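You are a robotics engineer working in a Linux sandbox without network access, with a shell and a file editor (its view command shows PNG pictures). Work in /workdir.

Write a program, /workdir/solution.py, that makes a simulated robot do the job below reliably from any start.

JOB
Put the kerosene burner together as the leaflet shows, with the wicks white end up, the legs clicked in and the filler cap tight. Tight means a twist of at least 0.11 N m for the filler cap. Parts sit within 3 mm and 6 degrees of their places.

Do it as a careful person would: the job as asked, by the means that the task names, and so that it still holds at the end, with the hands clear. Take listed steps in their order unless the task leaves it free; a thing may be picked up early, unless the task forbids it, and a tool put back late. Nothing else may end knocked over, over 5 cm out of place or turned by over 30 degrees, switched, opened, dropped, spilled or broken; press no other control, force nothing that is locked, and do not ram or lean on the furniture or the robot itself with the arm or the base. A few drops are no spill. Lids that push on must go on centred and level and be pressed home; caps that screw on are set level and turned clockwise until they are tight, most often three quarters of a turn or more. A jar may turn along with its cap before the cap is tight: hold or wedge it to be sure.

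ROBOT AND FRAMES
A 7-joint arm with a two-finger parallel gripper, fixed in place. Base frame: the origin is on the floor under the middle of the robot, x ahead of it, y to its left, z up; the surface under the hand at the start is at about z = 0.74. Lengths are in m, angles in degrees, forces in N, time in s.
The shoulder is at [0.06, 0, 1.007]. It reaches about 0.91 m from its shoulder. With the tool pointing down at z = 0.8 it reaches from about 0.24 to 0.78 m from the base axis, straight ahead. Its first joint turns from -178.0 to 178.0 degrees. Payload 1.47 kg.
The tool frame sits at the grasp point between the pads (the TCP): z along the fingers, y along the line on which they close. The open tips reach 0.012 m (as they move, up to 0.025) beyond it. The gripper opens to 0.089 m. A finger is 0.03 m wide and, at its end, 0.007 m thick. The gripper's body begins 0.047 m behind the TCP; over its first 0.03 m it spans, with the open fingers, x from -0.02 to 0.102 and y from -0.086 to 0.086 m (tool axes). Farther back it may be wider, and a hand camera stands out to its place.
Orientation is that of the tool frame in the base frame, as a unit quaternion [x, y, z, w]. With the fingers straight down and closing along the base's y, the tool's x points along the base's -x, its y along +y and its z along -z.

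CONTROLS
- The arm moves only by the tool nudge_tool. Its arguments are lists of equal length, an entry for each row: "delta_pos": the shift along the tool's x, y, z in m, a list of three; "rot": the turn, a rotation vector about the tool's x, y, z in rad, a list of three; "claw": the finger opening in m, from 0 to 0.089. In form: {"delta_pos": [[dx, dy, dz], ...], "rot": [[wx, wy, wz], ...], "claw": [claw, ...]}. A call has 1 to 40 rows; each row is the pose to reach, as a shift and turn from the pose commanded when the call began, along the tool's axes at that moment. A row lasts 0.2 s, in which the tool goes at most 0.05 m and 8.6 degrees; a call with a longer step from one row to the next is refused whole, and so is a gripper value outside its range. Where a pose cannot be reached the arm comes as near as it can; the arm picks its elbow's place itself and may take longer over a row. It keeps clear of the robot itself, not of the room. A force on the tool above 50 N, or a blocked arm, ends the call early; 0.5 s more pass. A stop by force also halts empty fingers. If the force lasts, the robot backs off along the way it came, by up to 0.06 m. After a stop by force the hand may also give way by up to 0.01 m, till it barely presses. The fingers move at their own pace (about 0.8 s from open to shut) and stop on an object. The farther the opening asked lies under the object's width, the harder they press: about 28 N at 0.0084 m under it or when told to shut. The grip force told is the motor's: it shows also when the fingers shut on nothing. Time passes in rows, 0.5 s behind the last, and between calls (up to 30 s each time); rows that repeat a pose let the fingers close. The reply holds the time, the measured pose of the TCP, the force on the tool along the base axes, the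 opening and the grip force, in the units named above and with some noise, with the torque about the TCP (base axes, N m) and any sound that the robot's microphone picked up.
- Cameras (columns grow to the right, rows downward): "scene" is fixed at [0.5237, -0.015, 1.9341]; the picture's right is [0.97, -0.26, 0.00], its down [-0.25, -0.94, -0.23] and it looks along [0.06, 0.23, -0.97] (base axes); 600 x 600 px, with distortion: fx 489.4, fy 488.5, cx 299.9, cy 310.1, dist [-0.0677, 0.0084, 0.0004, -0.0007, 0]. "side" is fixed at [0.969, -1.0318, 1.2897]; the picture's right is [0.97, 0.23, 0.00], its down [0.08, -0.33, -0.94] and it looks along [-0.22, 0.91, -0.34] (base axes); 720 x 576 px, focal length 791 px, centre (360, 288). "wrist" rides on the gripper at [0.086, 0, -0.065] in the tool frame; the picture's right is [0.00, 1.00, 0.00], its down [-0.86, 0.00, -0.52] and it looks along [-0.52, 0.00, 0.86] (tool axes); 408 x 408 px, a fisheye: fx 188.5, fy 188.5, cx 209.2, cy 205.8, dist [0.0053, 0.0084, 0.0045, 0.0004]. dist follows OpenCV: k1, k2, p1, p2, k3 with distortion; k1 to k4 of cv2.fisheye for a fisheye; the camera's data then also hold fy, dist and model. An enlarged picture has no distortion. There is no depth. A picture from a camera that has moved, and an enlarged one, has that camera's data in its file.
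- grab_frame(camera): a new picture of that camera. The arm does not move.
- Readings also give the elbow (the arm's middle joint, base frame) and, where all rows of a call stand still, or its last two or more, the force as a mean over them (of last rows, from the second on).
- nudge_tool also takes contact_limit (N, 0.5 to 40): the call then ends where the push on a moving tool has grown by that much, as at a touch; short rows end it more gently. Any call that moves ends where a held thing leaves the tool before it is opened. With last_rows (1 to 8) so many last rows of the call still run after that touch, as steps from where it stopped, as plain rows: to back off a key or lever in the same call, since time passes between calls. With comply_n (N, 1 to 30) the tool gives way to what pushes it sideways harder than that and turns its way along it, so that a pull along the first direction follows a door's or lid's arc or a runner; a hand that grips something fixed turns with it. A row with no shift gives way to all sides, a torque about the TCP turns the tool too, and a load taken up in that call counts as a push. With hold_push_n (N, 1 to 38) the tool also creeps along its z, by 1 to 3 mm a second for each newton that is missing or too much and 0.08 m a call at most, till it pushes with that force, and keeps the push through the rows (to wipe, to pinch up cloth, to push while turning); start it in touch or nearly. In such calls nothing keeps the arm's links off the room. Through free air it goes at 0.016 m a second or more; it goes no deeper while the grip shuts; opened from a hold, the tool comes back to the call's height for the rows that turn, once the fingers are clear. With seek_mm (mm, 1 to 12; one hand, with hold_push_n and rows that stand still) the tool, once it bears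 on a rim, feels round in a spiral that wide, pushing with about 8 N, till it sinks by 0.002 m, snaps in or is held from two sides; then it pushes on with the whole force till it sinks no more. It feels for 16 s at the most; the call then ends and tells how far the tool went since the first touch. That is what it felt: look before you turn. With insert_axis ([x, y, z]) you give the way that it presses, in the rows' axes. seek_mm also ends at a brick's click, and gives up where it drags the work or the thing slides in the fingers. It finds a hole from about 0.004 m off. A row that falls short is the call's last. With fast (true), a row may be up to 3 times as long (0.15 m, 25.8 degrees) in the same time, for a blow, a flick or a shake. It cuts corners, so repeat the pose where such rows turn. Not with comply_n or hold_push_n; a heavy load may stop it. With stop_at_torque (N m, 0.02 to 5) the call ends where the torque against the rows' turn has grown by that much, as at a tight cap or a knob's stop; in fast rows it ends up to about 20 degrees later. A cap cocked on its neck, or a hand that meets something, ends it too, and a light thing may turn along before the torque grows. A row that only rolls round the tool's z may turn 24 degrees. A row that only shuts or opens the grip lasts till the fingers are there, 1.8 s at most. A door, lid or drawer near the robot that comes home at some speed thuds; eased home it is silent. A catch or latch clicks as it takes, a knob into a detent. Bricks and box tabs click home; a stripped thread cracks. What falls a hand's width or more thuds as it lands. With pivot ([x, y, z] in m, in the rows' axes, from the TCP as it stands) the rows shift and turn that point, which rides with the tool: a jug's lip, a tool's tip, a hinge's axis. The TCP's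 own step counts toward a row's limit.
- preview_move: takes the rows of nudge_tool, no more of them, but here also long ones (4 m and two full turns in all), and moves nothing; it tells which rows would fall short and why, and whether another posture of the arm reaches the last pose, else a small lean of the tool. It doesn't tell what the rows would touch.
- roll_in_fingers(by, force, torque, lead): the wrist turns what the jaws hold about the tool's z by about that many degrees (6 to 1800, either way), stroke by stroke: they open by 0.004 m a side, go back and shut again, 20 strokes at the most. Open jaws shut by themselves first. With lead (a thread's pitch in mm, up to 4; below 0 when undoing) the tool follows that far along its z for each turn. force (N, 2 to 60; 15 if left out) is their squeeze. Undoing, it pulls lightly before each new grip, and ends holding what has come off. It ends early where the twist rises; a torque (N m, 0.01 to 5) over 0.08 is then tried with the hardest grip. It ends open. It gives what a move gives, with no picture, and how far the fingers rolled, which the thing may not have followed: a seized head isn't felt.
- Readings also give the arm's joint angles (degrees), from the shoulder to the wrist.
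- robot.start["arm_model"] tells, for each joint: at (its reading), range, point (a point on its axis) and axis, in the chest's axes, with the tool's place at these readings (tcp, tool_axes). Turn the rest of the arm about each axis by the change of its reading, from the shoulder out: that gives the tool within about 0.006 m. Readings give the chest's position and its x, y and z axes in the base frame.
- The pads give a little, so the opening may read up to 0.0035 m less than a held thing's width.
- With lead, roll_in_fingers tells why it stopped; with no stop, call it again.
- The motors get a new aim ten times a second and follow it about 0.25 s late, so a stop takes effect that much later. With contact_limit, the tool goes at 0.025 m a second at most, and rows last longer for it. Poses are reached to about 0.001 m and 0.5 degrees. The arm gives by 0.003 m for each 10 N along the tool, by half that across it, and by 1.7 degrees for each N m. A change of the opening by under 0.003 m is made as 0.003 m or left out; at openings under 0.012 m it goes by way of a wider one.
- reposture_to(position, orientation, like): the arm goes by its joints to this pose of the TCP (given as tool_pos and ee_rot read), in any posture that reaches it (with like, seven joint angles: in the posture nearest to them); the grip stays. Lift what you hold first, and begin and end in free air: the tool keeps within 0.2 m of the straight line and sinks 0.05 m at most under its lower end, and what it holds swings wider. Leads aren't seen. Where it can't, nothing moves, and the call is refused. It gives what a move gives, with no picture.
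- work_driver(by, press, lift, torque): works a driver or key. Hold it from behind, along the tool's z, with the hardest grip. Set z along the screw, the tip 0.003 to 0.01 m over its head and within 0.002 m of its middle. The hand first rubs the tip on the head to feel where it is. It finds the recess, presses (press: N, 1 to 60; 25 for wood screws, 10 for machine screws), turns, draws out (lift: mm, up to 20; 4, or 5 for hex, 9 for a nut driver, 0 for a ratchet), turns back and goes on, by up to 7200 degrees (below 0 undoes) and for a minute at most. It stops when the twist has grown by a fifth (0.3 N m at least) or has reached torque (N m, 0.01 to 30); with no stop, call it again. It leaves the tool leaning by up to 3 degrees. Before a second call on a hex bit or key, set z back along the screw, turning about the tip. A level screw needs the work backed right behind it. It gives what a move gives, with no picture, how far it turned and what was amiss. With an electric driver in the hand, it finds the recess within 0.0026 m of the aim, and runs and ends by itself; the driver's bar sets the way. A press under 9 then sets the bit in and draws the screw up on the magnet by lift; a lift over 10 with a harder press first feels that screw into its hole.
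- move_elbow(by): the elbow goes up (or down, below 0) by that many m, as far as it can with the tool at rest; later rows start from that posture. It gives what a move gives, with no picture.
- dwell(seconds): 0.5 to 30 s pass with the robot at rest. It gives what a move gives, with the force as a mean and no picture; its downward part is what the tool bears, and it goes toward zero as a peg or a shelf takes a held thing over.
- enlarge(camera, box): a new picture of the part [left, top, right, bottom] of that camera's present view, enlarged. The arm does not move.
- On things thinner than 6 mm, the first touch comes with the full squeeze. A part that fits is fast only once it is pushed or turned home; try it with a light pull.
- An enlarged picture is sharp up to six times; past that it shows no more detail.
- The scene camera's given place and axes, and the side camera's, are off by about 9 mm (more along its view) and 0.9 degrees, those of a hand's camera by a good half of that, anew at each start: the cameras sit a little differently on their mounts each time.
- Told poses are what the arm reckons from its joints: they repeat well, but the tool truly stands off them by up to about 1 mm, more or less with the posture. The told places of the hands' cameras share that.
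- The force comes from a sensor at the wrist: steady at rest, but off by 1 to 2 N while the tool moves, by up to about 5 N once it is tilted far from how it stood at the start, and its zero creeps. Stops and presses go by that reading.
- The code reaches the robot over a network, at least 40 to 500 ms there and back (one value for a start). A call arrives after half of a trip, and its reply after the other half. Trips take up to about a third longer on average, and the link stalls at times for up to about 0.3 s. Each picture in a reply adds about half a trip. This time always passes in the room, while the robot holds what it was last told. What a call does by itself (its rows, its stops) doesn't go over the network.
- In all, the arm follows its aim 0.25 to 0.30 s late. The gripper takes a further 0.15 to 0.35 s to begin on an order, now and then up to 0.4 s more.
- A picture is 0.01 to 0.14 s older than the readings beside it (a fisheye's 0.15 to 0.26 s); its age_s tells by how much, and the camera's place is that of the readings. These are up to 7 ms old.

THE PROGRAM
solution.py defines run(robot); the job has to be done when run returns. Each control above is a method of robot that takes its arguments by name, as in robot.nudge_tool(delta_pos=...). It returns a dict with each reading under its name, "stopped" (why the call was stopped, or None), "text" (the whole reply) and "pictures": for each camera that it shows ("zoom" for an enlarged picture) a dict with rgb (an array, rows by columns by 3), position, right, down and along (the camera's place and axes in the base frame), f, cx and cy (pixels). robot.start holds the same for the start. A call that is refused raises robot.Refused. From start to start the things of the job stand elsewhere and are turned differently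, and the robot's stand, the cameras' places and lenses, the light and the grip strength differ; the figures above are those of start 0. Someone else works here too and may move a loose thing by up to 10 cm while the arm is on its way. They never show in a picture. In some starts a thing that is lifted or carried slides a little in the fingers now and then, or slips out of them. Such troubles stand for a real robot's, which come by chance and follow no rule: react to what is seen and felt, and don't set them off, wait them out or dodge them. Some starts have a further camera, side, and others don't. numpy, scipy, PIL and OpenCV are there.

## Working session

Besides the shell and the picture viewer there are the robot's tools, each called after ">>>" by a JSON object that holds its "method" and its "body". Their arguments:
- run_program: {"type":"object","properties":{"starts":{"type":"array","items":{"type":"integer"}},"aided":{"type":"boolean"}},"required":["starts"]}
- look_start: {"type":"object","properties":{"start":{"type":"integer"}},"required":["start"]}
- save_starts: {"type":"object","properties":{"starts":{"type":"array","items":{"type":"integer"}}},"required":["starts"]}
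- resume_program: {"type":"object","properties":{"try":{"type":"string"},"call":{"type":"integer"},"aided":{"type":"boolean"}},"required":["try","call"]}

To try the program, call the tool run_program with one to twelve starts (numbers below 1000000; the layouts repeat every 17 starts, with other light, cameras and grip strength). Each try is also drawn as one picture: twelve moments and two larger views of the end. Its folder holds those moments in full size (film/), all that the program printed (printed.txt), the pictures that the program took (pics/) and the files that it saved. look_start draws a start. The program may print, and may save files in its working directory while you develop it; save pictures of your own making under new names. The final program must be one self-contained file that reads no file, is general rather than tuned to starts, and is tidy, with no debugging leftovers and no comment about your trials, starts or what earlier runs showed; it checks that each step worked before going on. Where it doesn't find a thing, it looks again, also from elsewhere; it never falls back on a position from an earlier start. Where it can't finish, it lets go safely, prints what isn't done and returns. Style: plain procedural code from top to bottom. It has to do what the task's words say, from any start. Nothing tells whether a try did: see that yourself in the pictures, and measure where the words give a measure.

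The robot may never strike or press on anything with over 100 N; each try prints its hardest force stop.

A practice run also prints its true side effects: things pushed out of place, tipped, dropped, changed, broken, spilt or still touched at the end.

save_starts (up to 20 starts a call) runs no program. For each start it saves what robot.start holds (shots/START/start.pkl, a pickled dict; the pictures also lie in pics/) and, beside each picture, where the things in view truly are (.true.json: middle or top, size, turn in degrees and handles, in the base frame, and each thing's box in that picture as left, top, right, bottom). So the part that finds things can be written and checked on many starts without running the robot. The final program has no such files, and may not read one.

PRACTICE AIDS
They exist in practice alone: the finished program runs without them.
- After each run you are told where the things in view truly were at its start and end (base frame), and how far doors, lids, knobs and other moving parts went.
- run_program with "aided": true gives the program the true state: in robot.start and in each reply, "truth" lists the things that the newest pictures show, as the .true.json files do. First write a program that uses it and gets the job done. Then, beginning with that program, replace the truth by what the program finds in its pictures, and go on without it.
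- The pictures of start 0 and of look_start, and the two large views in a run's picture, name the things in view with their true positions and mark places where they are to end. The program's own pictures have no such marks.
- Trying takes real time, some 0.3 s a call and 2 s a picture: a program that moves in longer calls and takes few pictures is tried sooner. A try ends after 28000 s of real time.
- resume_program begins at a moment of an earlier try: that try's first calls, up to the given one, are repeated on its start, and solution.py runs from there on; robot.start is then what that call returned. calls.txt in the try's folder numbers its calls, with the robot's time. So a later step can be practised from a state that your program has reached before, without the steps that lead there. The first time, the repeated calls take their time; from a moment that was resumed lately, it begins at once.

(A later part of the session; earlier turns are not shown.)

```bash
cd /workdir; ls; ls runs; wc -l src/*.py; cat build.py; cat src/a_head.py src/b_shapes.py
```

```text
boards.pkl
build.py
c1.py
cal.pkl
dev.py
geo.py
lib0.py
mont.py
old
pics
runs
shots
show.py
solution.py
src
start0
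t_cal.py
t_feat.py
t_load.py
t_near.py
t_plan.py
t_sur.py
t_wr.py
v
x1.pkl
x2.pkl
x_cap.py
002_start0
003_start8
004_start7
005_start7
006_start7
007_start0
007_start1
007_start2
007_start3
007_start4
007_start5
009_start0
009_start12
009_start7
010_start7
011_start1
011_start10
011_start11
011_start13
011_start14
011_start2
011_start3
011_start4
011_start5
011_start6
011_start8
011_start9
   85 src/a_head.py
  148 src/b_shapes.py
  364 src/c_vision.py
  237 src/d_motion.py
  133 src/e_plan.py
  183 src/f_find.py
  250 src/g_steps.py
   28 src/z_debug.py
 1428 total
import glob,sys,re
final='final' in sys.argv
files=[f for f in sorted(glob.glob('/workdir/src/*.py')) if not(final and 'z_debug' in f)]
text=''.join(open(f).read() for f in files)
if final:text=''.join(l for l in text.splitlines(True) if '#DBG' not in l)
compile(text,'solution.py','exec');open('/workdir/solution.py','w').write(text);print(len(text.splitlines()),'lines')
"""Puts the kerosene burner together in the leaflet's order.

The scene camera gives the rough places. The hand camera, calibrated on the tank,
measures each part on the table, in the fingers and on its seat by fitting the
part's outline to the picture. Lengths are in m, angles in rad, poses are 4 x 4.
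"""
import pickle, os  #DBG
from functools import lru_cache
from types import SimpleNamespace as Bag

import cv2
import numpy as np
from scipy.optimize import least_squares
from scipy.spatial.transform import Rotation

DEG = np.pi / 180
UP = np.array([0.0, 0.0, 1.0])
SHOULDER = np.array([0.06, 0.0, 1.007])
TABLE_HEIGHT = 0.74

S = Bag()  # the robot and all that is known of the room; filled by run()


# ---------------------------------------------------------------- geometry

def turn(vector):
    return Rotation.from_rotvec(vector).as_matrix()


def turn_vector(axes):
    return Rotation.from_matrix(axes).as_rotvec()


def pose(position=(0, 0, 0), axes=np.eye(3)):
    matrix = np.eye(4)
    matrix[:3, :3], matrix[:3, 3] = axes, position
    return matrix


def upright(x, y, z, yaw=0.0):
    return pose((x, y, z), turn(yaw * UP))


def raised(frame, by):
    return pose(frame[:3, 3] + by * UP, frame[:3, :3])


def carry_points(frame, points):
    return np.asarray(points) @ frame[:3, :3].T + frame[:3, 3]


def inverse(frame):
    return np.linalg.inv(frame)


def wrap(angle):
    return (angle + np.pi) % (2 * np.pi) - np.pi


def polar(radius, angle):
    return radius * np.cos(angle), radius * np.sin(angle)


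def bearing(point):
    return np.arctan2(point[1] - SHOULDER[1], point[0] - SHOULDER[0])


def yaw_of(frame):
    return np.arctan2(frame[1, 0], frame[0, 0])


def tilt_of(frame):
    return np.arccos(np.clip(frame[2, 2], -1, 1))


def apart(first, second):
    """Distance between two poses, seen from above."""
    return np.linalg.norm(first[:2, 3] - second[:2, 3])


def circle(radius, count, x=0.0, y=0.0, z=0.0):
    dx, dy = polar(radius, (np.arange(count) + 0.5) * 2 * np.pi / count)
    return np.column_stack([x + dx, y + dy, np.full(count, z)])


# ---------------------------------------------------------------- the things
# Each shape has its origin in the middle of its foot.
#   drums:  solid bodies (x, y, inner radius, outer radius, low, high)
#   rims:   circular edges (x, y, z, radius, half width of a thin wall or 0)
#   flanks: outlines of cylinders (x, y, radius, low, high)
#   bars:   straight edges (from, to)
#   marks:  what to expect in a picture (feature, points, weight); enough: the score that counts as seen
#   foot:   how high it stands over the table in its holder

HOLES = [polar(0.0345, 60 * k * DEG) for k in range(6)]
SOCKETS = [polar(0.097, (90 + 120 * k) * DEG) for k in range(3)]
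NECK = polar(0.095, -73 * DEG)
FINS = [(30 + 120 * k) * DEG for k in range(3)]
HOLDER_TOP = 0.019


def shape(drums, marks, enough, rims=(), flanks=(), bars=(), foot=0.0, yaws=(0.0,), grid=0.002):
    drums = np.array(drums, float)
    return Bag(drums=drums, rims=rims, flanks=flanks, bars=bars, marks=marks, enough=enough, foot=foot,
               yaws=yaws, grid=grid, height=drums[:, 5].max(),
               radius=(np.hypot(drums[:, 0], drums[:, 1]) + drums[:, 3]).max())


def spots(places, z):
    return np.array([(x, y, z) for x, y in places])


def axis_points(low, high, count):
    return np.linspace(low * UP, high * UP, count)


def tube_shape(inner, outer, height):
    middle, count = (inner + outer) / 2, int(outer * 1200)
    return shape(
        drums=[(0, 0, inner, outer, 0, height)],
        rims=[(0, 0, height, middle, (outer - inner) / 2), (0, 0, 0, inner, 0), (0, 0, 0, outer, 0)],
        flanks=[(0, 0, outer, 0.004, height - 0.004)],
        marks=[('ridge', circle(middle, count, z=height), 1.0),
               ('ridge', circle(middle - 0.007, count // 2, z=height), -0.5),
               ('dark', circle(middle, count // 2, z=height / 2), 0.6),
               ('dark', circle(middle + 0.022, count // 2, z=height / 2), -0.4)],
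        enough=0.5, grid=0.0015)


def tank_shape():
    steps = [(0.0191, 0.097), (0.0427, 0.090), (0.0544, 0.084), (0.064, 0.078), (0.1112, 0.058)]
    rod = [polar(r, 240 * DEG) for r in (0.075, 0.09, 0.105)]
    return shape(
        drums=[(0, 0, 0, r, 0, z) for r, z in steps + [(0.1205, 0.046)]]
        + [(x, y, 0, 0.0105, 0.058, 0.075) for x, y in SOCKETS]
        + [(*NECK, 0, 0.0111, 0.058, 0.078), (*polar(0.123, 240 * DEG), 0, 0.012, 0.058, 0.082)],
        rims=[(0, 0, z, r, 0) for r, z in steps[:4]] + [(0, 0, 0.046, 0.1207, 0)]
        + [(x, y, 0.090, 0.008, 0) for x, y in HOLES]
        + [(x, y, 0.075, r, 0) for x, y in SOCKETS for r in (0.0105, 0.0071)]
        + [(*NECK, 0.078, r, 0) for r in (0.0111, 0.0083)],
        marks=[('blue', circle(0.114, 24, z=0.055), 1.0), ('blue', circle(0.082, 12, z=0.058), 0.5),
               ('blue', circle(0.058, 18, z=0.08), -1.0), ('blue', circle(0.128, 24, z=0.046), -0.5),
               ('fitting', circle(0.0097, 8, *NECK, z=0.078), 0.5), ('blue', spots(rod, 0.07), -0.1),
               ('pit', spots(HOLES, 0.088), 0.2), ('pit', spots(SOCKETS, 0.074), 0.2)],
        enough=1.0, yaws=np.arange(0, 360, 3) * DEG)


def ring_shape():
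    bars = []
    for angle in FINS:
        along, across = np.array([*polar(1, angle), 0]), np.array([*polar(0.003, angle + 90 * DEG), 0])
        bars += [(0.046 * along + side + 0.032 * UP, 0.104 * along + side + 0.032 * UP)
                 for side in (across, -across)]
    tips = [polar(r, angle) for angle in FINS for r in (0.048, 0.056, 0.064)]
    return shape(
        drums=[(0, 0, 0.0736, 0.1117, 0.006, 0.012)]
        + [(*polar(r, angle), 0, 0.0035, 0.012, 0.032) for angle in FINS for r in np.arange(0.045, 0.106, 0.01)],
        rims=[(0, 0, 0.012, 0.1117, 0), (0, 0, 0.012, 0.0736, 0)] + [(x, y, 0.012, 0.0045, 0) for x, y in SOCKETS],
        bars=bars,
        marks=[('grey', circle(0.107, 18, z=0.012), 0.5), ('grey', circle(0.078, 18, z=0.012), 0.5),
               ('wood', circle(0.118, 18, z=0.01), 0.4), ('wood', circle(0.067, 18, z=0.01), 0.4),
               ('grey', spots(tips, 0.028), 0.3)],
        enough=1.45, yaws=np.arange(0, 120, 3) * DEG)


SHAPES = {
    'tank': tank_shape(),
    'cap': shape(
        drums=[(0, 0, 0, 0.015, 0, 0.016)],
        rims=[(0, 0, 0.0155, 0.0146, 0), (0, 0, 0, 0.015, 0)], flanks=[(0, 0, 0.015, 0.002, 0.014)],
        marks=[('red', circle(0.011, 12, z=0.016), 1.0), ('red', circle(0.021, 12, z=0.012), -0.7)], enough=0.5),
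    'wick': shape(
        drums=[(0, 0, 0, 0.0059, 0, 0.046), (0, 0, 0, 0.005, 0.046, 0.055)],
        rims=[(0, 0, 0.055, 0.004, 0), (0, 0, 0.046, 0.0054, 0), (0, 0, 0.001, 0.0057, 0)],
        flanks=[(0, 0, 0.0059, 0.003, 0.045), (0, 0, 0.0052, 0.048, 0.052)],
        marks=[('white', circle(0.002, 4, z=0.054), 1.0), ('white', circle(0.011, 8, z=0.054), -1.0),
               ('brass', axis_points(0.02, 0.04, 3), 0.5), ('cool', circle(0.014, 8, z=0.016), -0.5)],
        enough=0.6, foot=0.004, grid=0.0015),
    'inner': tube_shape(0.0227, 0.0239, 0.070),
    'outer': tube_shape(0.0451, 0.0464, 0.076),
    'spreader': shape(
        drums=[(0, 0, 0, 0.031, 0.006, 0.0085), (0, 0, 0, 0.007, 0.0085, 0.023)],
        rims=[(0, 0, 0.0085, 0.031, 0), (0, 0, 0.0222, 0.0066, 0)], flanks=[(0, 0, 0.007, 0.012, 0.021)],
        marks=[('yellow', circle(0.027, 16, z=0.009), 0.7), ('yellow', circle(0.015, 8, z=0.01), 0.3),
               ('yellow', circle(0.036, 16, z=0.008), -0.7)], enough=0.55),
    'jacket': tube_shape(0.0576, 0.0589, 0.096),
    'leg': shape(
        drums=[(0, 0, 0, 0.005, 0, 0.0133), (0, 0, 0, 0.0075, 0.0133, 0.1233), (0, 0, 0, 0.0039, 0.1233, 0.13),
               (0, 0, 0, 0.002, 0.13, 0.135)],
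        rims=[(0, 0, 0.1233, 0.0075, 0), (0, 0, 0.1233, 0.0039, 0), (0, 0, 0.0133, 0.0075, 0)],
        flanks=[(0, 0, 0.0075, 0.016, 0.121), (0, 0, 0.005, 0.003, 0.012), (0, 0, 0.0039, 0.125, 0.129)],
        marks=[('cool', axis_points(0.016, 0.11, 8), 1.0), ('blue', circle(0.0058, 6, z=0.1233), 0.6),
               ('blue', circle(0.013, 8, z=0.1233), -0.6), ('cool', circle(0.014, 8, z=0.014), -1.0)],
        enough=0.65, foot=0.006, grid=0.0015),
    'ring': ring_shape(),
}

# The leaflet's board: origin in the middle of its lower edge, x along it, leaning towards +y.
BOARD_HALF, BOARD_BACK, BOARD_TOP = 0.21, 0.14, 0.265
BOARD = Bag(
    marks=[('grey', np.linspace((-0.2, 0.005, 0.01), (0.2, 0.005, 0.01), 12), 1.0),
           ('wood', np.linspace((-0.2, -0.012, 0), (0.2, -0.012, 0), 12), 1.0),
           ('white', np.linspace((-0.2, 0.01, 0.02), (-0.2, 0.12, 0.23), 6), 0.5),
           ('white', np.linspace((0.2, 0.01, 0.02), (0.2, 0.12, 0.23), 6), 0.5),
           ('wood', spots([(-0.225, 0), (0.225, 0)], 0), 0.4),
           ('print', np.array([(x, 0.53 * z, z) for x in np.linspace(-0.16, 0.16, 5) for z in (0.04, 0.1, 0.16)]), 1.5)],
    yaws=np.arange(-150, -29, 2) * DEG, foot=0.0, grid=0.006, radius=0.2)

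NAMES = {'tank': 'kerosene tank', 'cap': 'filler cap', 'wick': 'wick', 'inner': 'inner flame tube',
         'outer': 'outer flame tube', 'spreader': 'flame spreader', 'jacket': 'burner jacket',
         'leg': 'burner leg', 'ring': 'pot ring'}
COUNTS = {'spreader': 1, 'cap': 1, 'ring': 1, 'jacket': 1, 'outer': 1, 'inner': 1, 'leg': 3, 'wick': 6}


def tip_depth(opening):
    """How far the finger tips stand out beyond the TCP."""
    return np.sqrt(0.055 ** 2 - (opening / 2 - 0.009) ** 2) - 0.030


def hand_boxes(opening):
    """Fingers, links and body as boxes (low corner, high corner) in the tool frame; the pads come first."""
    tip, half = tip_depth(opening), opening / 2
    boxes = []
    for wide, inner, outer, back, front in [
            (0.0155, half, half + 0.007, tip - 0.04, tip),
            (0.009, half + 0.007, half + 0.013, tip - 0.04, tip - 0.006),
            (0.015, half, half + 0.02, tip - 0.055, tip - 0.036),
            (0.015, half * 0.6, 0.053 + 0.75 * half, -0.09, tip - 0.055)]:
        boxes += [((-wide, inner, back), (wide, outer, front)), ((-wide, -outer, back), (wide, -inner, front))]
    return np.array(boxes + [((-0.025, -0.052, -0.09), (0.025, 0.052, -0.047)),
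                             ((-0.052, -0.052, -0.16), (0.04, 0.052, -0.08))])
```

```bash
cd /workdir; cat src/c_vision.py
```

```text
# ---------------------------------------------------------------- pictures

TINTS = {'wood': (0, 0), 'grey': (-0.27, 0.32), 'blue': (-0.6, 0.7), 'yellow': (-0.03, -0.62), 'red': (0.52, 0.3)}


def view_of(picture, tool=None, opening=0.0):
    """A pinhole view. With a tool pose it is the hand camera's, corrected for how that sits on its mount."""
    axes = turn(turn_vector(np.column_stack([picture['right'], picture['down'], picture['along']])))
    view = Bag(told=pose(picture['position'], axes), f=picture['f'], tool=tool, opening=opening, maps=None,
               centre=np.array([picture['cx'], picture['cy']]) - 0.5,
               image=cv2.GaussianBlur(picture['rgb'].astype(np.float32), (0, 0), 0.8))
    view.tones = 20 * np.sqrt(view.image + 10)
    view.frame = view.told if tool is None else view.told @ S.mount
    return view


def project(view, points, frame=None):
    frame = view.frame if frame is None else frame
    local = (points - frame[:3, 3]) @ frame[:3, :3]
    depth = np.maximum(local[:, 2], 0.01)
    return local[:, :2] / depth[:, None] * view.f + view.centre, depth


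def tints(image):
    """Red over green, blue over green and lightness, all as logarithms."""
    log = np.log(image + 4)
    return np.dstack([log[..., 0] - log[..., 1], log[..., 2] - log[..., 1], log.mean(axis=2)])


def table_tint(view):
    tint = tints(view.image[::3, ::3]).reshape(-1, 3)
    warmth = tint[:, 0] - tint[:, 1]
    wood = tint[(warmth > 0.35) & (warmth < 0.85) & (tint[:, 0] > 0.08)]
    return np.median(wood, axis=0) if len(wood) > 50 else np.array([0.27, -0.3, 4.5])


def feature_maps(view, pixels_per_mm):
    """How much each pixel looks like each colour or small feature, from 0 to 1."""
    def lens(mm):
        return cv2.getStructuringElement(cv2.MORPH_ELLIPSE, (2 * int(mm * pixels_per_mm / 2 + 1) + 1,) * 2)

    base = table_tint(view)
    if view.tool is not None and S.hand_tint is not None:
        base[:2] = S.hand_tint
    tint = tints(view.image) - base.astype(np.float32)
    misfit = np.array([(tint[..., 0] - a) ** 2 + (tint[..., 1] - b) ** 2 for a, b in TINTS.values()])
    likeness = np.exp((misfit.min(axis=0) - misfit) / 0.06)
    maps = dict(zip(TINTS, likeness / likeness.sum(axis=0)))
    light = np.ascontiguousarray(tint[..., 2])
    blueness = np.log(view.image[..., 2] + 10)
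    maps['dark'] = np.clip(-light / 0.6, 0, 1) * (1 - maps['blue'])
    maps['white'] = maps['grey'] * np.clip((light + 0.6) / 0.6, 0, 1)
    maps['cool'] = np.clip(tint[..., 1] / 0.5, 0, 1)
    maps['brass'] = np.clip(-tint[..., 1] / 0.3, 0, 1)
    maps['fitting'] = np.clip(maps['yellow'] + maps['red'] + maps['wood'] * 0.7, 0, 1)
    maps['ridge'] = np.clip(cv2.morphologyEx(blueness, cv2.MORPH_TOPHAT, lens(4)) / 0.2, 0, 1)
    maps['pit'] = np.clip(cv2.morphologyEx(light, cv2.MORPH_BLACKHAT, lens(16)) / 0.5, 0, 1)
    maps['print'] = cv2.blur(maps['pit'] * (1 - maps['wood']), lens(30).shape) * 2
    return maps


def silhouette(view, points):
    mask = np.zeros(view.image.shape[:2], np.uint8)
    pixels = np.clip(project(view, points)[0], -5000, 5000)
    cv2.fillConvexPoly(mask, cv2.convexHull(pixels.astype(np.int32)), 1)
    return mask


def scan(view, model, middle, span, count=1, free=None, yaws=None):
    """The best (score, pose) pairs of a thing that stands on the table within span of middle."""
    scale = view.f / np.linalg.norm(view.frame[:3, 3] - (middle[0], middle[1], S.table + 0.05)) / 1000
    if view.maps is None:
        view.maps = feature_maps(view, scale)
    grid, half = model.grid, int(span / model.grid)
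    pad = int(max(np.hypot(p[:, 0], p[:, 1]).max() for _, p, _ in model.marks) / grid) + 2
    side, corner = 2 * half + 1, np.array(middle[:2]) - (half + pad) * grid
    lens = np.array([[view.f, 0, view.centre[0]], [0, view.f, view.centre[1]], [0, 0, 1]]) @ view.frame[:3, :3].T
    layers = {}
    for feature, points, _ in model.marks:
        image = cv2.GaussianBlur(view.maps[feature], (0, 0), max(0.3, 400 * grid * scale))
        if free is not None:
            image = image * free
        for z in set(points[:, 2]):
            origin = np.array([*corner, S.table + model.foot + z]) - view.frame[:3, 3]
            plane = lens @ np.column_stack([(grid, 0, 0), (0, grid, 0), origin])
            layers[feature, z] = cv2.warpPerspective(image, plane, (side + 2 * pad,) * 2,
                                                     flags=cv2.INTER_LINEAR | cv2.WARP_INVERSE_MAP)
    best, best_yaw = np.full((side, side), -9, np.float32), np.zeros((side, side), np.float32)
    for yaw in model.yaws if yaws is None else yaws:
        score = np.zeros((side, side), np.float32)
        for feature, points, weight in model.marks:
            cells = np.rint(points @ turn(yaw * UP)[:2].T / grid).astype(int) + pad
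            score += np.float32(weight / len(points)) * sum(
                layers[feature, z][j:j + side, i:i + side] for (i, j), z in zip(cells, points[:, 2]))
        best_yaw[score > best] = yaw
        best = np.maximum(best, score)
    best[np.hypot(*np.mgrid[-half:half + 1, -half:half + 1]) > half] = -9
    found = []
    for _ in range(count):
        j, i = np.unravel_index(best.argmax(), best.shape)
        x, y = corner + (np.array([i, j]) + pad) * grid
        found.append((float(best[j, i]), upright(x, y, S.table + model.foot, float(best_yaw[j, i]))))
        cv2.circle(best, (int(i), int(j)), int(min(0.02, 2.5 * model.radius) / grid), -9, -1)
    return found


def hull_points(kind, frame):
    return carry_points(frame, np.concatenate([circle(outer + 0.004, 16, x, y, z)
                                               for x, y, _, outer, low, high in SHAPES[kind].drums
                                               for z in (low, high)]))


def board_points(frame):
    return carry_points(frame, [(side * (BOARD_HALF + 0.015), y, z) for side in (-1, 1) for y, z in
                                ((-0.008, 0), (BOARD_BACK + 0.02, 0), (BOARD_BACK, BOARD_TOP + 0.02))])


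def stitch(tiles):
    """One picture out of enlarged parts of the same camera's view."""
    f = min(tile['f'] for tile in tiles)
    corners = np.array([(np.array(edge) - (tile['cx'], tile['cy'])) * f / tile['f']
                        for tile in tiles for edge in ((0, 0), tile['rgb'].shape[1::-1])])
    centre, size = -corners.min(axis=0), np.ptp(corners, axis=0).astype(int)
    whole = np.zeros((size[1], size[0], 3), np.uint8)
    for tile in tiles:
        k = f / tile['f']
        shift = centre - 0.5 - k * (np.array([tile['cx'], tile['cy']]) - 0.5)
        cv2.warpAffine(tile['rgb'], np.array([[k, 0, shift[0]], [0, k, shift[1]]]), whole.shape[1::-1], whole,
                       cv2.INTER_CUBIC, cv2.BORDER_TRANSPARENT)
    return dict(tiles[0], rgb=whole, f=f, cx=centre[0], cy=centre[1])


def coarse(model, grid):
    return Bag(**dict(vars(model), grid=grid))


def cluster(found, count):
    """The best count of the (score, pose) pairs that stand together in one holder."""
    groups = [[pair for pair in found if apart(pair[1], frame) < 0.11][:count] for _, frame in found]
    return max(groups, key=lambda group: sum(score for score, _ in group), default=[])


def read_overview(view, middle, counts):
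    """The tank, the leaflet and the loose parts, as (kind, pose) pairs, that a view of the whole table shows."""
    tank = scan(view, coarse(SHAPES['tank'], 0.006), middle, 0.6, yaws=[0])[0][1]
    score, tank = scan(view, SHAPES['tank'], tank[:2, 3], 0.02)[0]
    if score < SHAPES['tank'].enough:
        return None, None, []
    free = 1 - silhouette(view, hull_points('tank', tank))
    board = scan(view, BOARD, tank[:2, 3], 0.6, 1, free, BOARD.yaws + bearing(tank[:2, 3]))[0][1]
    free &= 1 - silhouette(view, board_points(board))
    things = []
    for kind, count in counts.items():
        found = scan(view, SHAPES[kind], tank[:2, 3], 0.68, 2 * count, free) if count else []
        for score, frame in cluster(found, count):
            if score > 0.6 * SHAPES[kind].enough:
                things.append((kind, frame))
                free &= 1 - silhouette(view, hull_points(kind, frame))
    return tank, board, things


# ---------------------------------------------------------------- outlines

def outline(kind, frame, view):
    """Points on a thing's edges, their directions and wall half widths, in the thing's own frame."""
    model, eye = SHAPES[kind], (inverse(frame) @ view.frame)[:3, 3]
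    points, directions, walls = [], [], []

    def add(where, along, wall=0.0):
        points.append(where)
        directions.append(np.broadcast_to(along, where.shape))
        walls.append(np.full(len(where), wall))

    for x, y, z, radius, wall in model.rims:
        count = int(np.clip(radius * 1800, 20, 90))
        add(circle(radius, count, x, y, z), np.cross(UP, circle(1, count)), wall)
    for x, y, radius, low, high in model.flanks:
        spread = np.arccos(min(1, radius / max(1e-6, np.hypot(eye[0] - x, eye[1] - y))))
        for side in (spread, -spread) if spread > 0.3 else ():
            dx, dy = polar(radius, np.arctan2(eye[1] - y, eye[0] - x) + side)
            add(axis_points(low, high, int((high - low) / 0.009) + 2) + (x + dx, y + dy, 0), UP)
    for start, end in model.bars:
        add(np.linspace(start, end, 14), (end - start) / np.linalg.norm(end - start))
    return np.concatenate(points), np.concatenate(directions), np.concatenate(walls)


def hidden(points, view, things):
    """Which points the fingers or the given (kind, pose) pairs cover in a view."""
    def slab(start, ray, low, high):
        ray = np.where(abs(ray) < 1e-9, 1e-9, ray)
        first, second = (low - start) / ray, (high - start) / ray
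        return np.minimum(first, second), np.maximum(first, second)

    covered = np.zeros(len(points), bool)
    for kind, frame in things:
        start = carry_points(inverse(frame), points)[:, None]
        ray = carry_points(inverse(frame), view.frame[:3, 3]) - start
        x, y, inner, outer, low, high = SHAPES[kind].drums.T
        dx, dy = start[..., 0] - x, start[..., 1] - y
        speed = ray[..., 0] ** 2 + ray[..., 1] ** 2 + 1e-12
        nearest = -(dx * ray[..., 0] + dy * ray[..., 1]) / speed
        miss = dx ** 2 + dy ** 2 - nearest ** 2 * speed
        body = np.sqrt(np.maximum((outer - 0.0003) ** 2 - miss, 0) / speed)
        bore = np.sqrt(np.maximum((inner + 0.0008) ** 2 - miss, 0) / speed) * (inner > 0)
        enter, leave = slab(start[..., 2], ray[..., 2], low + 0.0004, high - 0.0012)
        enter = np.maximum(np.maximum(enter, nearest - body), 0)
        leave = np.minimum(np.minimum(leave, nearest + body), 1)
        covered |= ((enter < leave) & ((enter < nearest - bore) | (leave > nearest + bore))).any(axis=1)
    if view.tool is not None:
        start = carry_points(inverse(view.tool), points)[:, None]
        ray = carry_points(inverse(view.tool), view.frame[:3, 3]) - start
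        boxes = hand_boxes(view.opening)
        enter, leave = slab(start, ray, boxes[:, 0] - 0.001, boxes[:, 1] + 0.001)
        covered |= (np.maximum(enter.max(axis=2), 0) < np.minimum(leave.min(axis=2), 1)).any(axis=1)
    return covered


def edges_in_sight(view, kind, frame, others, floor):
    """The outline points that a view should show: own place, pixel, normal, wall half width, pixels per m."""
    local, directions, walls = outline(kind, frame, view)
    points = carry_points(frame, local)
    pixels, depth = project(view, points)
    along = project(view, points + directions @ frame[:3, :3].T * 1e-4)[0] - pixels
    normal = along[:, ::-1] * (1, -1) / (np.linalg.norm(along, axis=1, keepdims=True) + 1e-12)
    keep = (pixels > 5).all(axis=1) & (pixels < np.array(view.image.shape[1::-1]) - 6).all(axis=1)
    keep &= (points[:, 2] > floor) & ~hidden(points, view, [(kind, frame), *others])
    return local[keep], pixels[keep], normal[keep], walls[keep], view.f / depth[keep]


def sample(view, where):
    where = where.astype(np.float32)
    return cv2.remap(view.tones, where[..., 0], where[..., 1], cv2.INTER_CUBIC, borderMode=cv2.BORDER_REPLICATE)


def lattice(*ranges):
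    """Every combination of the values for each of the three shifts and three turns."""
    return np.stack(np.meshgrid(*ranges), axis=-1).reshape(-1, 6).astype(float)


def search(view, kind, frame, changes, others, basis, floor):
    """Tries small changes of a pose, along and about the axes of basis; gives the few that lie best on edges."""
    local, _, normal, walls, scale = edges_in_sight(view, kind, frame, others, floor)
    if len(local) < 8:
        return []
    arms = carry_points(inverse(basis) @ frame, local)
    moved = arms @ turn(changes[:, 3:]).transpose(0, 2, 1) + changes[:, None, :3]
    pixels = project(view, carry_points(basis, moved.reshape(-1, 3)))[0].reshape(len(changes), -1, 2)
    across = normal * np.maximum(1.2 + (walls > 0), (0.0004 + walls) * scale)[:, None]
    before, after = sample(view, pixels - across), sample(view, pixels + across)
    strength = np.linalg.norm(after - before, axis=2)
    if walls.any():
        crest = sample(view, pixels[:, walls > 0])
        rise = ((crest - before[:, walls > 0]) * (crest - after[:, walls > 0])).sum(axis=2)
        strength[:, walls > 0] = np.sqrt(np.maximum(rise, 0))
    merit, found = (strength / (strength + 12)).mean(axis=1), []
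    for _ in range(3):
        best = merit.argmax()
        found.append(basis @ pose(changes[best, :3], turn(changes[best, 3:])) @ inverse(basis) @ frame)
        merit[np.linalg.norm(moved - moved[best], axis=2).max(axis=1) < 0.0018] = 0
    return found


def match_edges(view, kind, frame, others, reach, floor=0.0):
    """Seeks the picture's edge within reach (m) of each outline point that should be in sight."""
    local, pixels, normal, walls, scale = edges_in_sight(view, kind, frame, others, floor)
    if len(local) < 8:
        return None
    step = max(0.5, np.median(scale) * 0.00012)
    window = np.maximum(reach * scale, 2.0)[:, None]
    wall = np.rint(np.maximum(walls * scale, 1.4) / step).astype(int) * (walls > 0)
    half = int(window.max() / step) + wall.max() + 3
    offsets = np.arange(-half, half + 1) * step
    where = pixels[:, None] + normal[:, None] * offsets[:, None]
    aside = normal[:, None, ::-1] * (3 * step, -3 * step)
    slope = np.gradient(sum(sample(view, where + k * aside) for k in (-1, 0, 1)), axis=1) * 2 / 3
    rows, columns = np.arange(len(pixels))[:, None], np.arange(len(offsets))
    product = (slope[rows, np.maximum(columns - wall[:, None], 0)]
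               * slope[rows, np.minimum(columns + wall[:, None], len(offsets) - 1)]).sum(axis=2)
    strength = np.sqrt(np.maximum(np.where(wall[:, None] > 0, -product, product), 0))
    left, middle, right = strength[:, :-2], strength[:, 1:-1], strength[:, 2:]
    offsets = offsets[1:-1]
    merit = (np.minimum(middle, 25) * ((middle > left) & (middle >= right) & (abs(offsets) <= window))
             * np.exp(-1.2 * (offsets / window) ** 2))
    pick = (rows[:, 0], merit.argmax(axis=1))
    bend = np.minimum(left[pick] - 2 * middle[pick] + right[pick], -1e-6)
    offset = offsets[pick[1]] + step * np.clip(0.5 * (left[pick] - right[pick]) / bend, -0.5, 0.5)
    found = (merit[pick] > 0) & (middle[pick] > 3.5)
    close = found & (abs(offset) < np.maximum(0.8, 0.0004 * scale))
    return Bag(local=local[found], pixel=(pixels + normal * offset[:, None])[found], normal=normal[found],
               weight=np.minimum(middle[pick][found] / 10, 1), support=close.sum() / (len(pixels) + 4))


def edge_misfit(view, match, frame, camera=None):
    """Distances (m) between the matched edges and the outline, and how they grow as its points move."""
    camera = view.frame if camera is None else camera
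    pixels, depth = project(view, carry_points(frame, match.local), camera)
    misfit = ((pixels - match.pixel) * match.normal).sum(axis=1) * depth / view.f
    lean = ((pixels - view.centre) * match.normal).sum(axis=1) / view.f
    return misfit, np.column_stack([match.normal, -lean]) @ camera[:3, :3].T


STANDING = (0.01, 0.01, 0.0004, 0.002, 0.002, 0.2)
NEARBY = lattice(np.arange(-8, 8.1, 0.6) / 1000, np.arange(-8, 8.1, 0.6) / 1000, 0, 0, 0, 0)


def fit(view, kind, frame, others=(), freedom=STANDING, reach=0.0016, basis=None, floor=0.0):
    """Moves a thing's pose on to its edges in a view; gives the pose and the share of edges that agree.

    freedom tells how far it may shift along and turn about the axes of basis (by default its own).
    """
    start, change, freedom = frame, np.zeros(6), np.array(freedom)
    basis = frame if basis is None else basis
    for window in np.geomspace(reach, 0.0008, 4):
        match = match_edges(view, kind, frame, others, window, floor)
        if match is None or len(match.local) < 6:
            return frame, 0.0
        for _ in range(3):
            misfit, gradient = edge_misfit(view, match, frame)
            gradient = gradient @ basis[:3, :3]
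            arm = carry_points(inverse(basis) @ frame, match.local) - change[:3]
            jacobian = np.hstack([gradient, np.cross(arm, gradient)])
            weight = match.weight / (1 + (4 * misfit / window) ** 2) / 0.0005 ** 2
            change -= np.linalg.solve(jacobian.T @ (jacobian * weight[:, None]) + np.diag(freedom ** -2.0),
                                      jacobian.T @ (weight * misfit) + change / freedom ** 2)
            frame = basis @ pose(change[:3], turn(change[3:])) @ inverse(basis) @ start
    match = match_edges(view, kind, frame, others, 0.0008, floor)
    return frame, match.support if match else 0.0


def locate(view, kind, frame, changes, others=(), freedom=STANDING, basis=None, floor=0.0, doubt=0.05):
    """The best fit at a pose or near it; one away from the pose has to be better by doubt."""
    basis = frame if basis is None else basis
    best = fit(view, kind, frame, others, freedom, basis=basis, floor=floor)
    bar = best[1] + doubt
    for start in search(view, kind, frame, changes, others, basis, floor):
        option = fit(view, kind, start, others, freedom, basis=start @ inverse(frame) @ basis, floor=floor)
        if option[1] > bar:
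            best, bar = option, option[1]
    return best


def calibrate(views, tanks):
    """Finds how the hand camera sits, and the tank, from its apparent pose in each of several views."""
    def unpack(x):
        return pose(x[:3], turn(x[3:6])), upright(*x[6:])

    def residuals(x):
        mount, tank = unpack(x)
        misfits = [edge_misfit(view, match, tank, view.told @ mount)[0] * np.sqrt(match.weight)
                   for view, match in zip(views, matches) if match]
        return np.concatenate(misfits + [x[:6] * (0.03, 0.03, 0.03, 0.01, 0.01, 0.01)])

    x = np.array([0, 0, 0, 0, 0, 0, *np.median([tank[:3, 3] for tank in tanks], axis=0), yaw_of(tanks[0])])
    for window, spread in ((0.001, 0.003), (0.002, 0.0005), (0.0012, 0.0003), (0.0008, 0.0002)):
        matches = [match_edges(view, 'tank', tank, (), window) for view, tank in zip(views, tanks)]
        x = least_squares(residuals, x, loss='cauchy', f_scale=spread, x_scale=0.001, max_nfev=15).x
        mount, tank = unpack(x)
        tanks = [tank] * len(views)
        for view in views:
            view.frame = view.told @ mount
    matches = [match_edges(view, 'tank', tank, (), 0.0008) for view in views]
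    return mount, tank, [match.support if match else 0.0 for match in matches]
```

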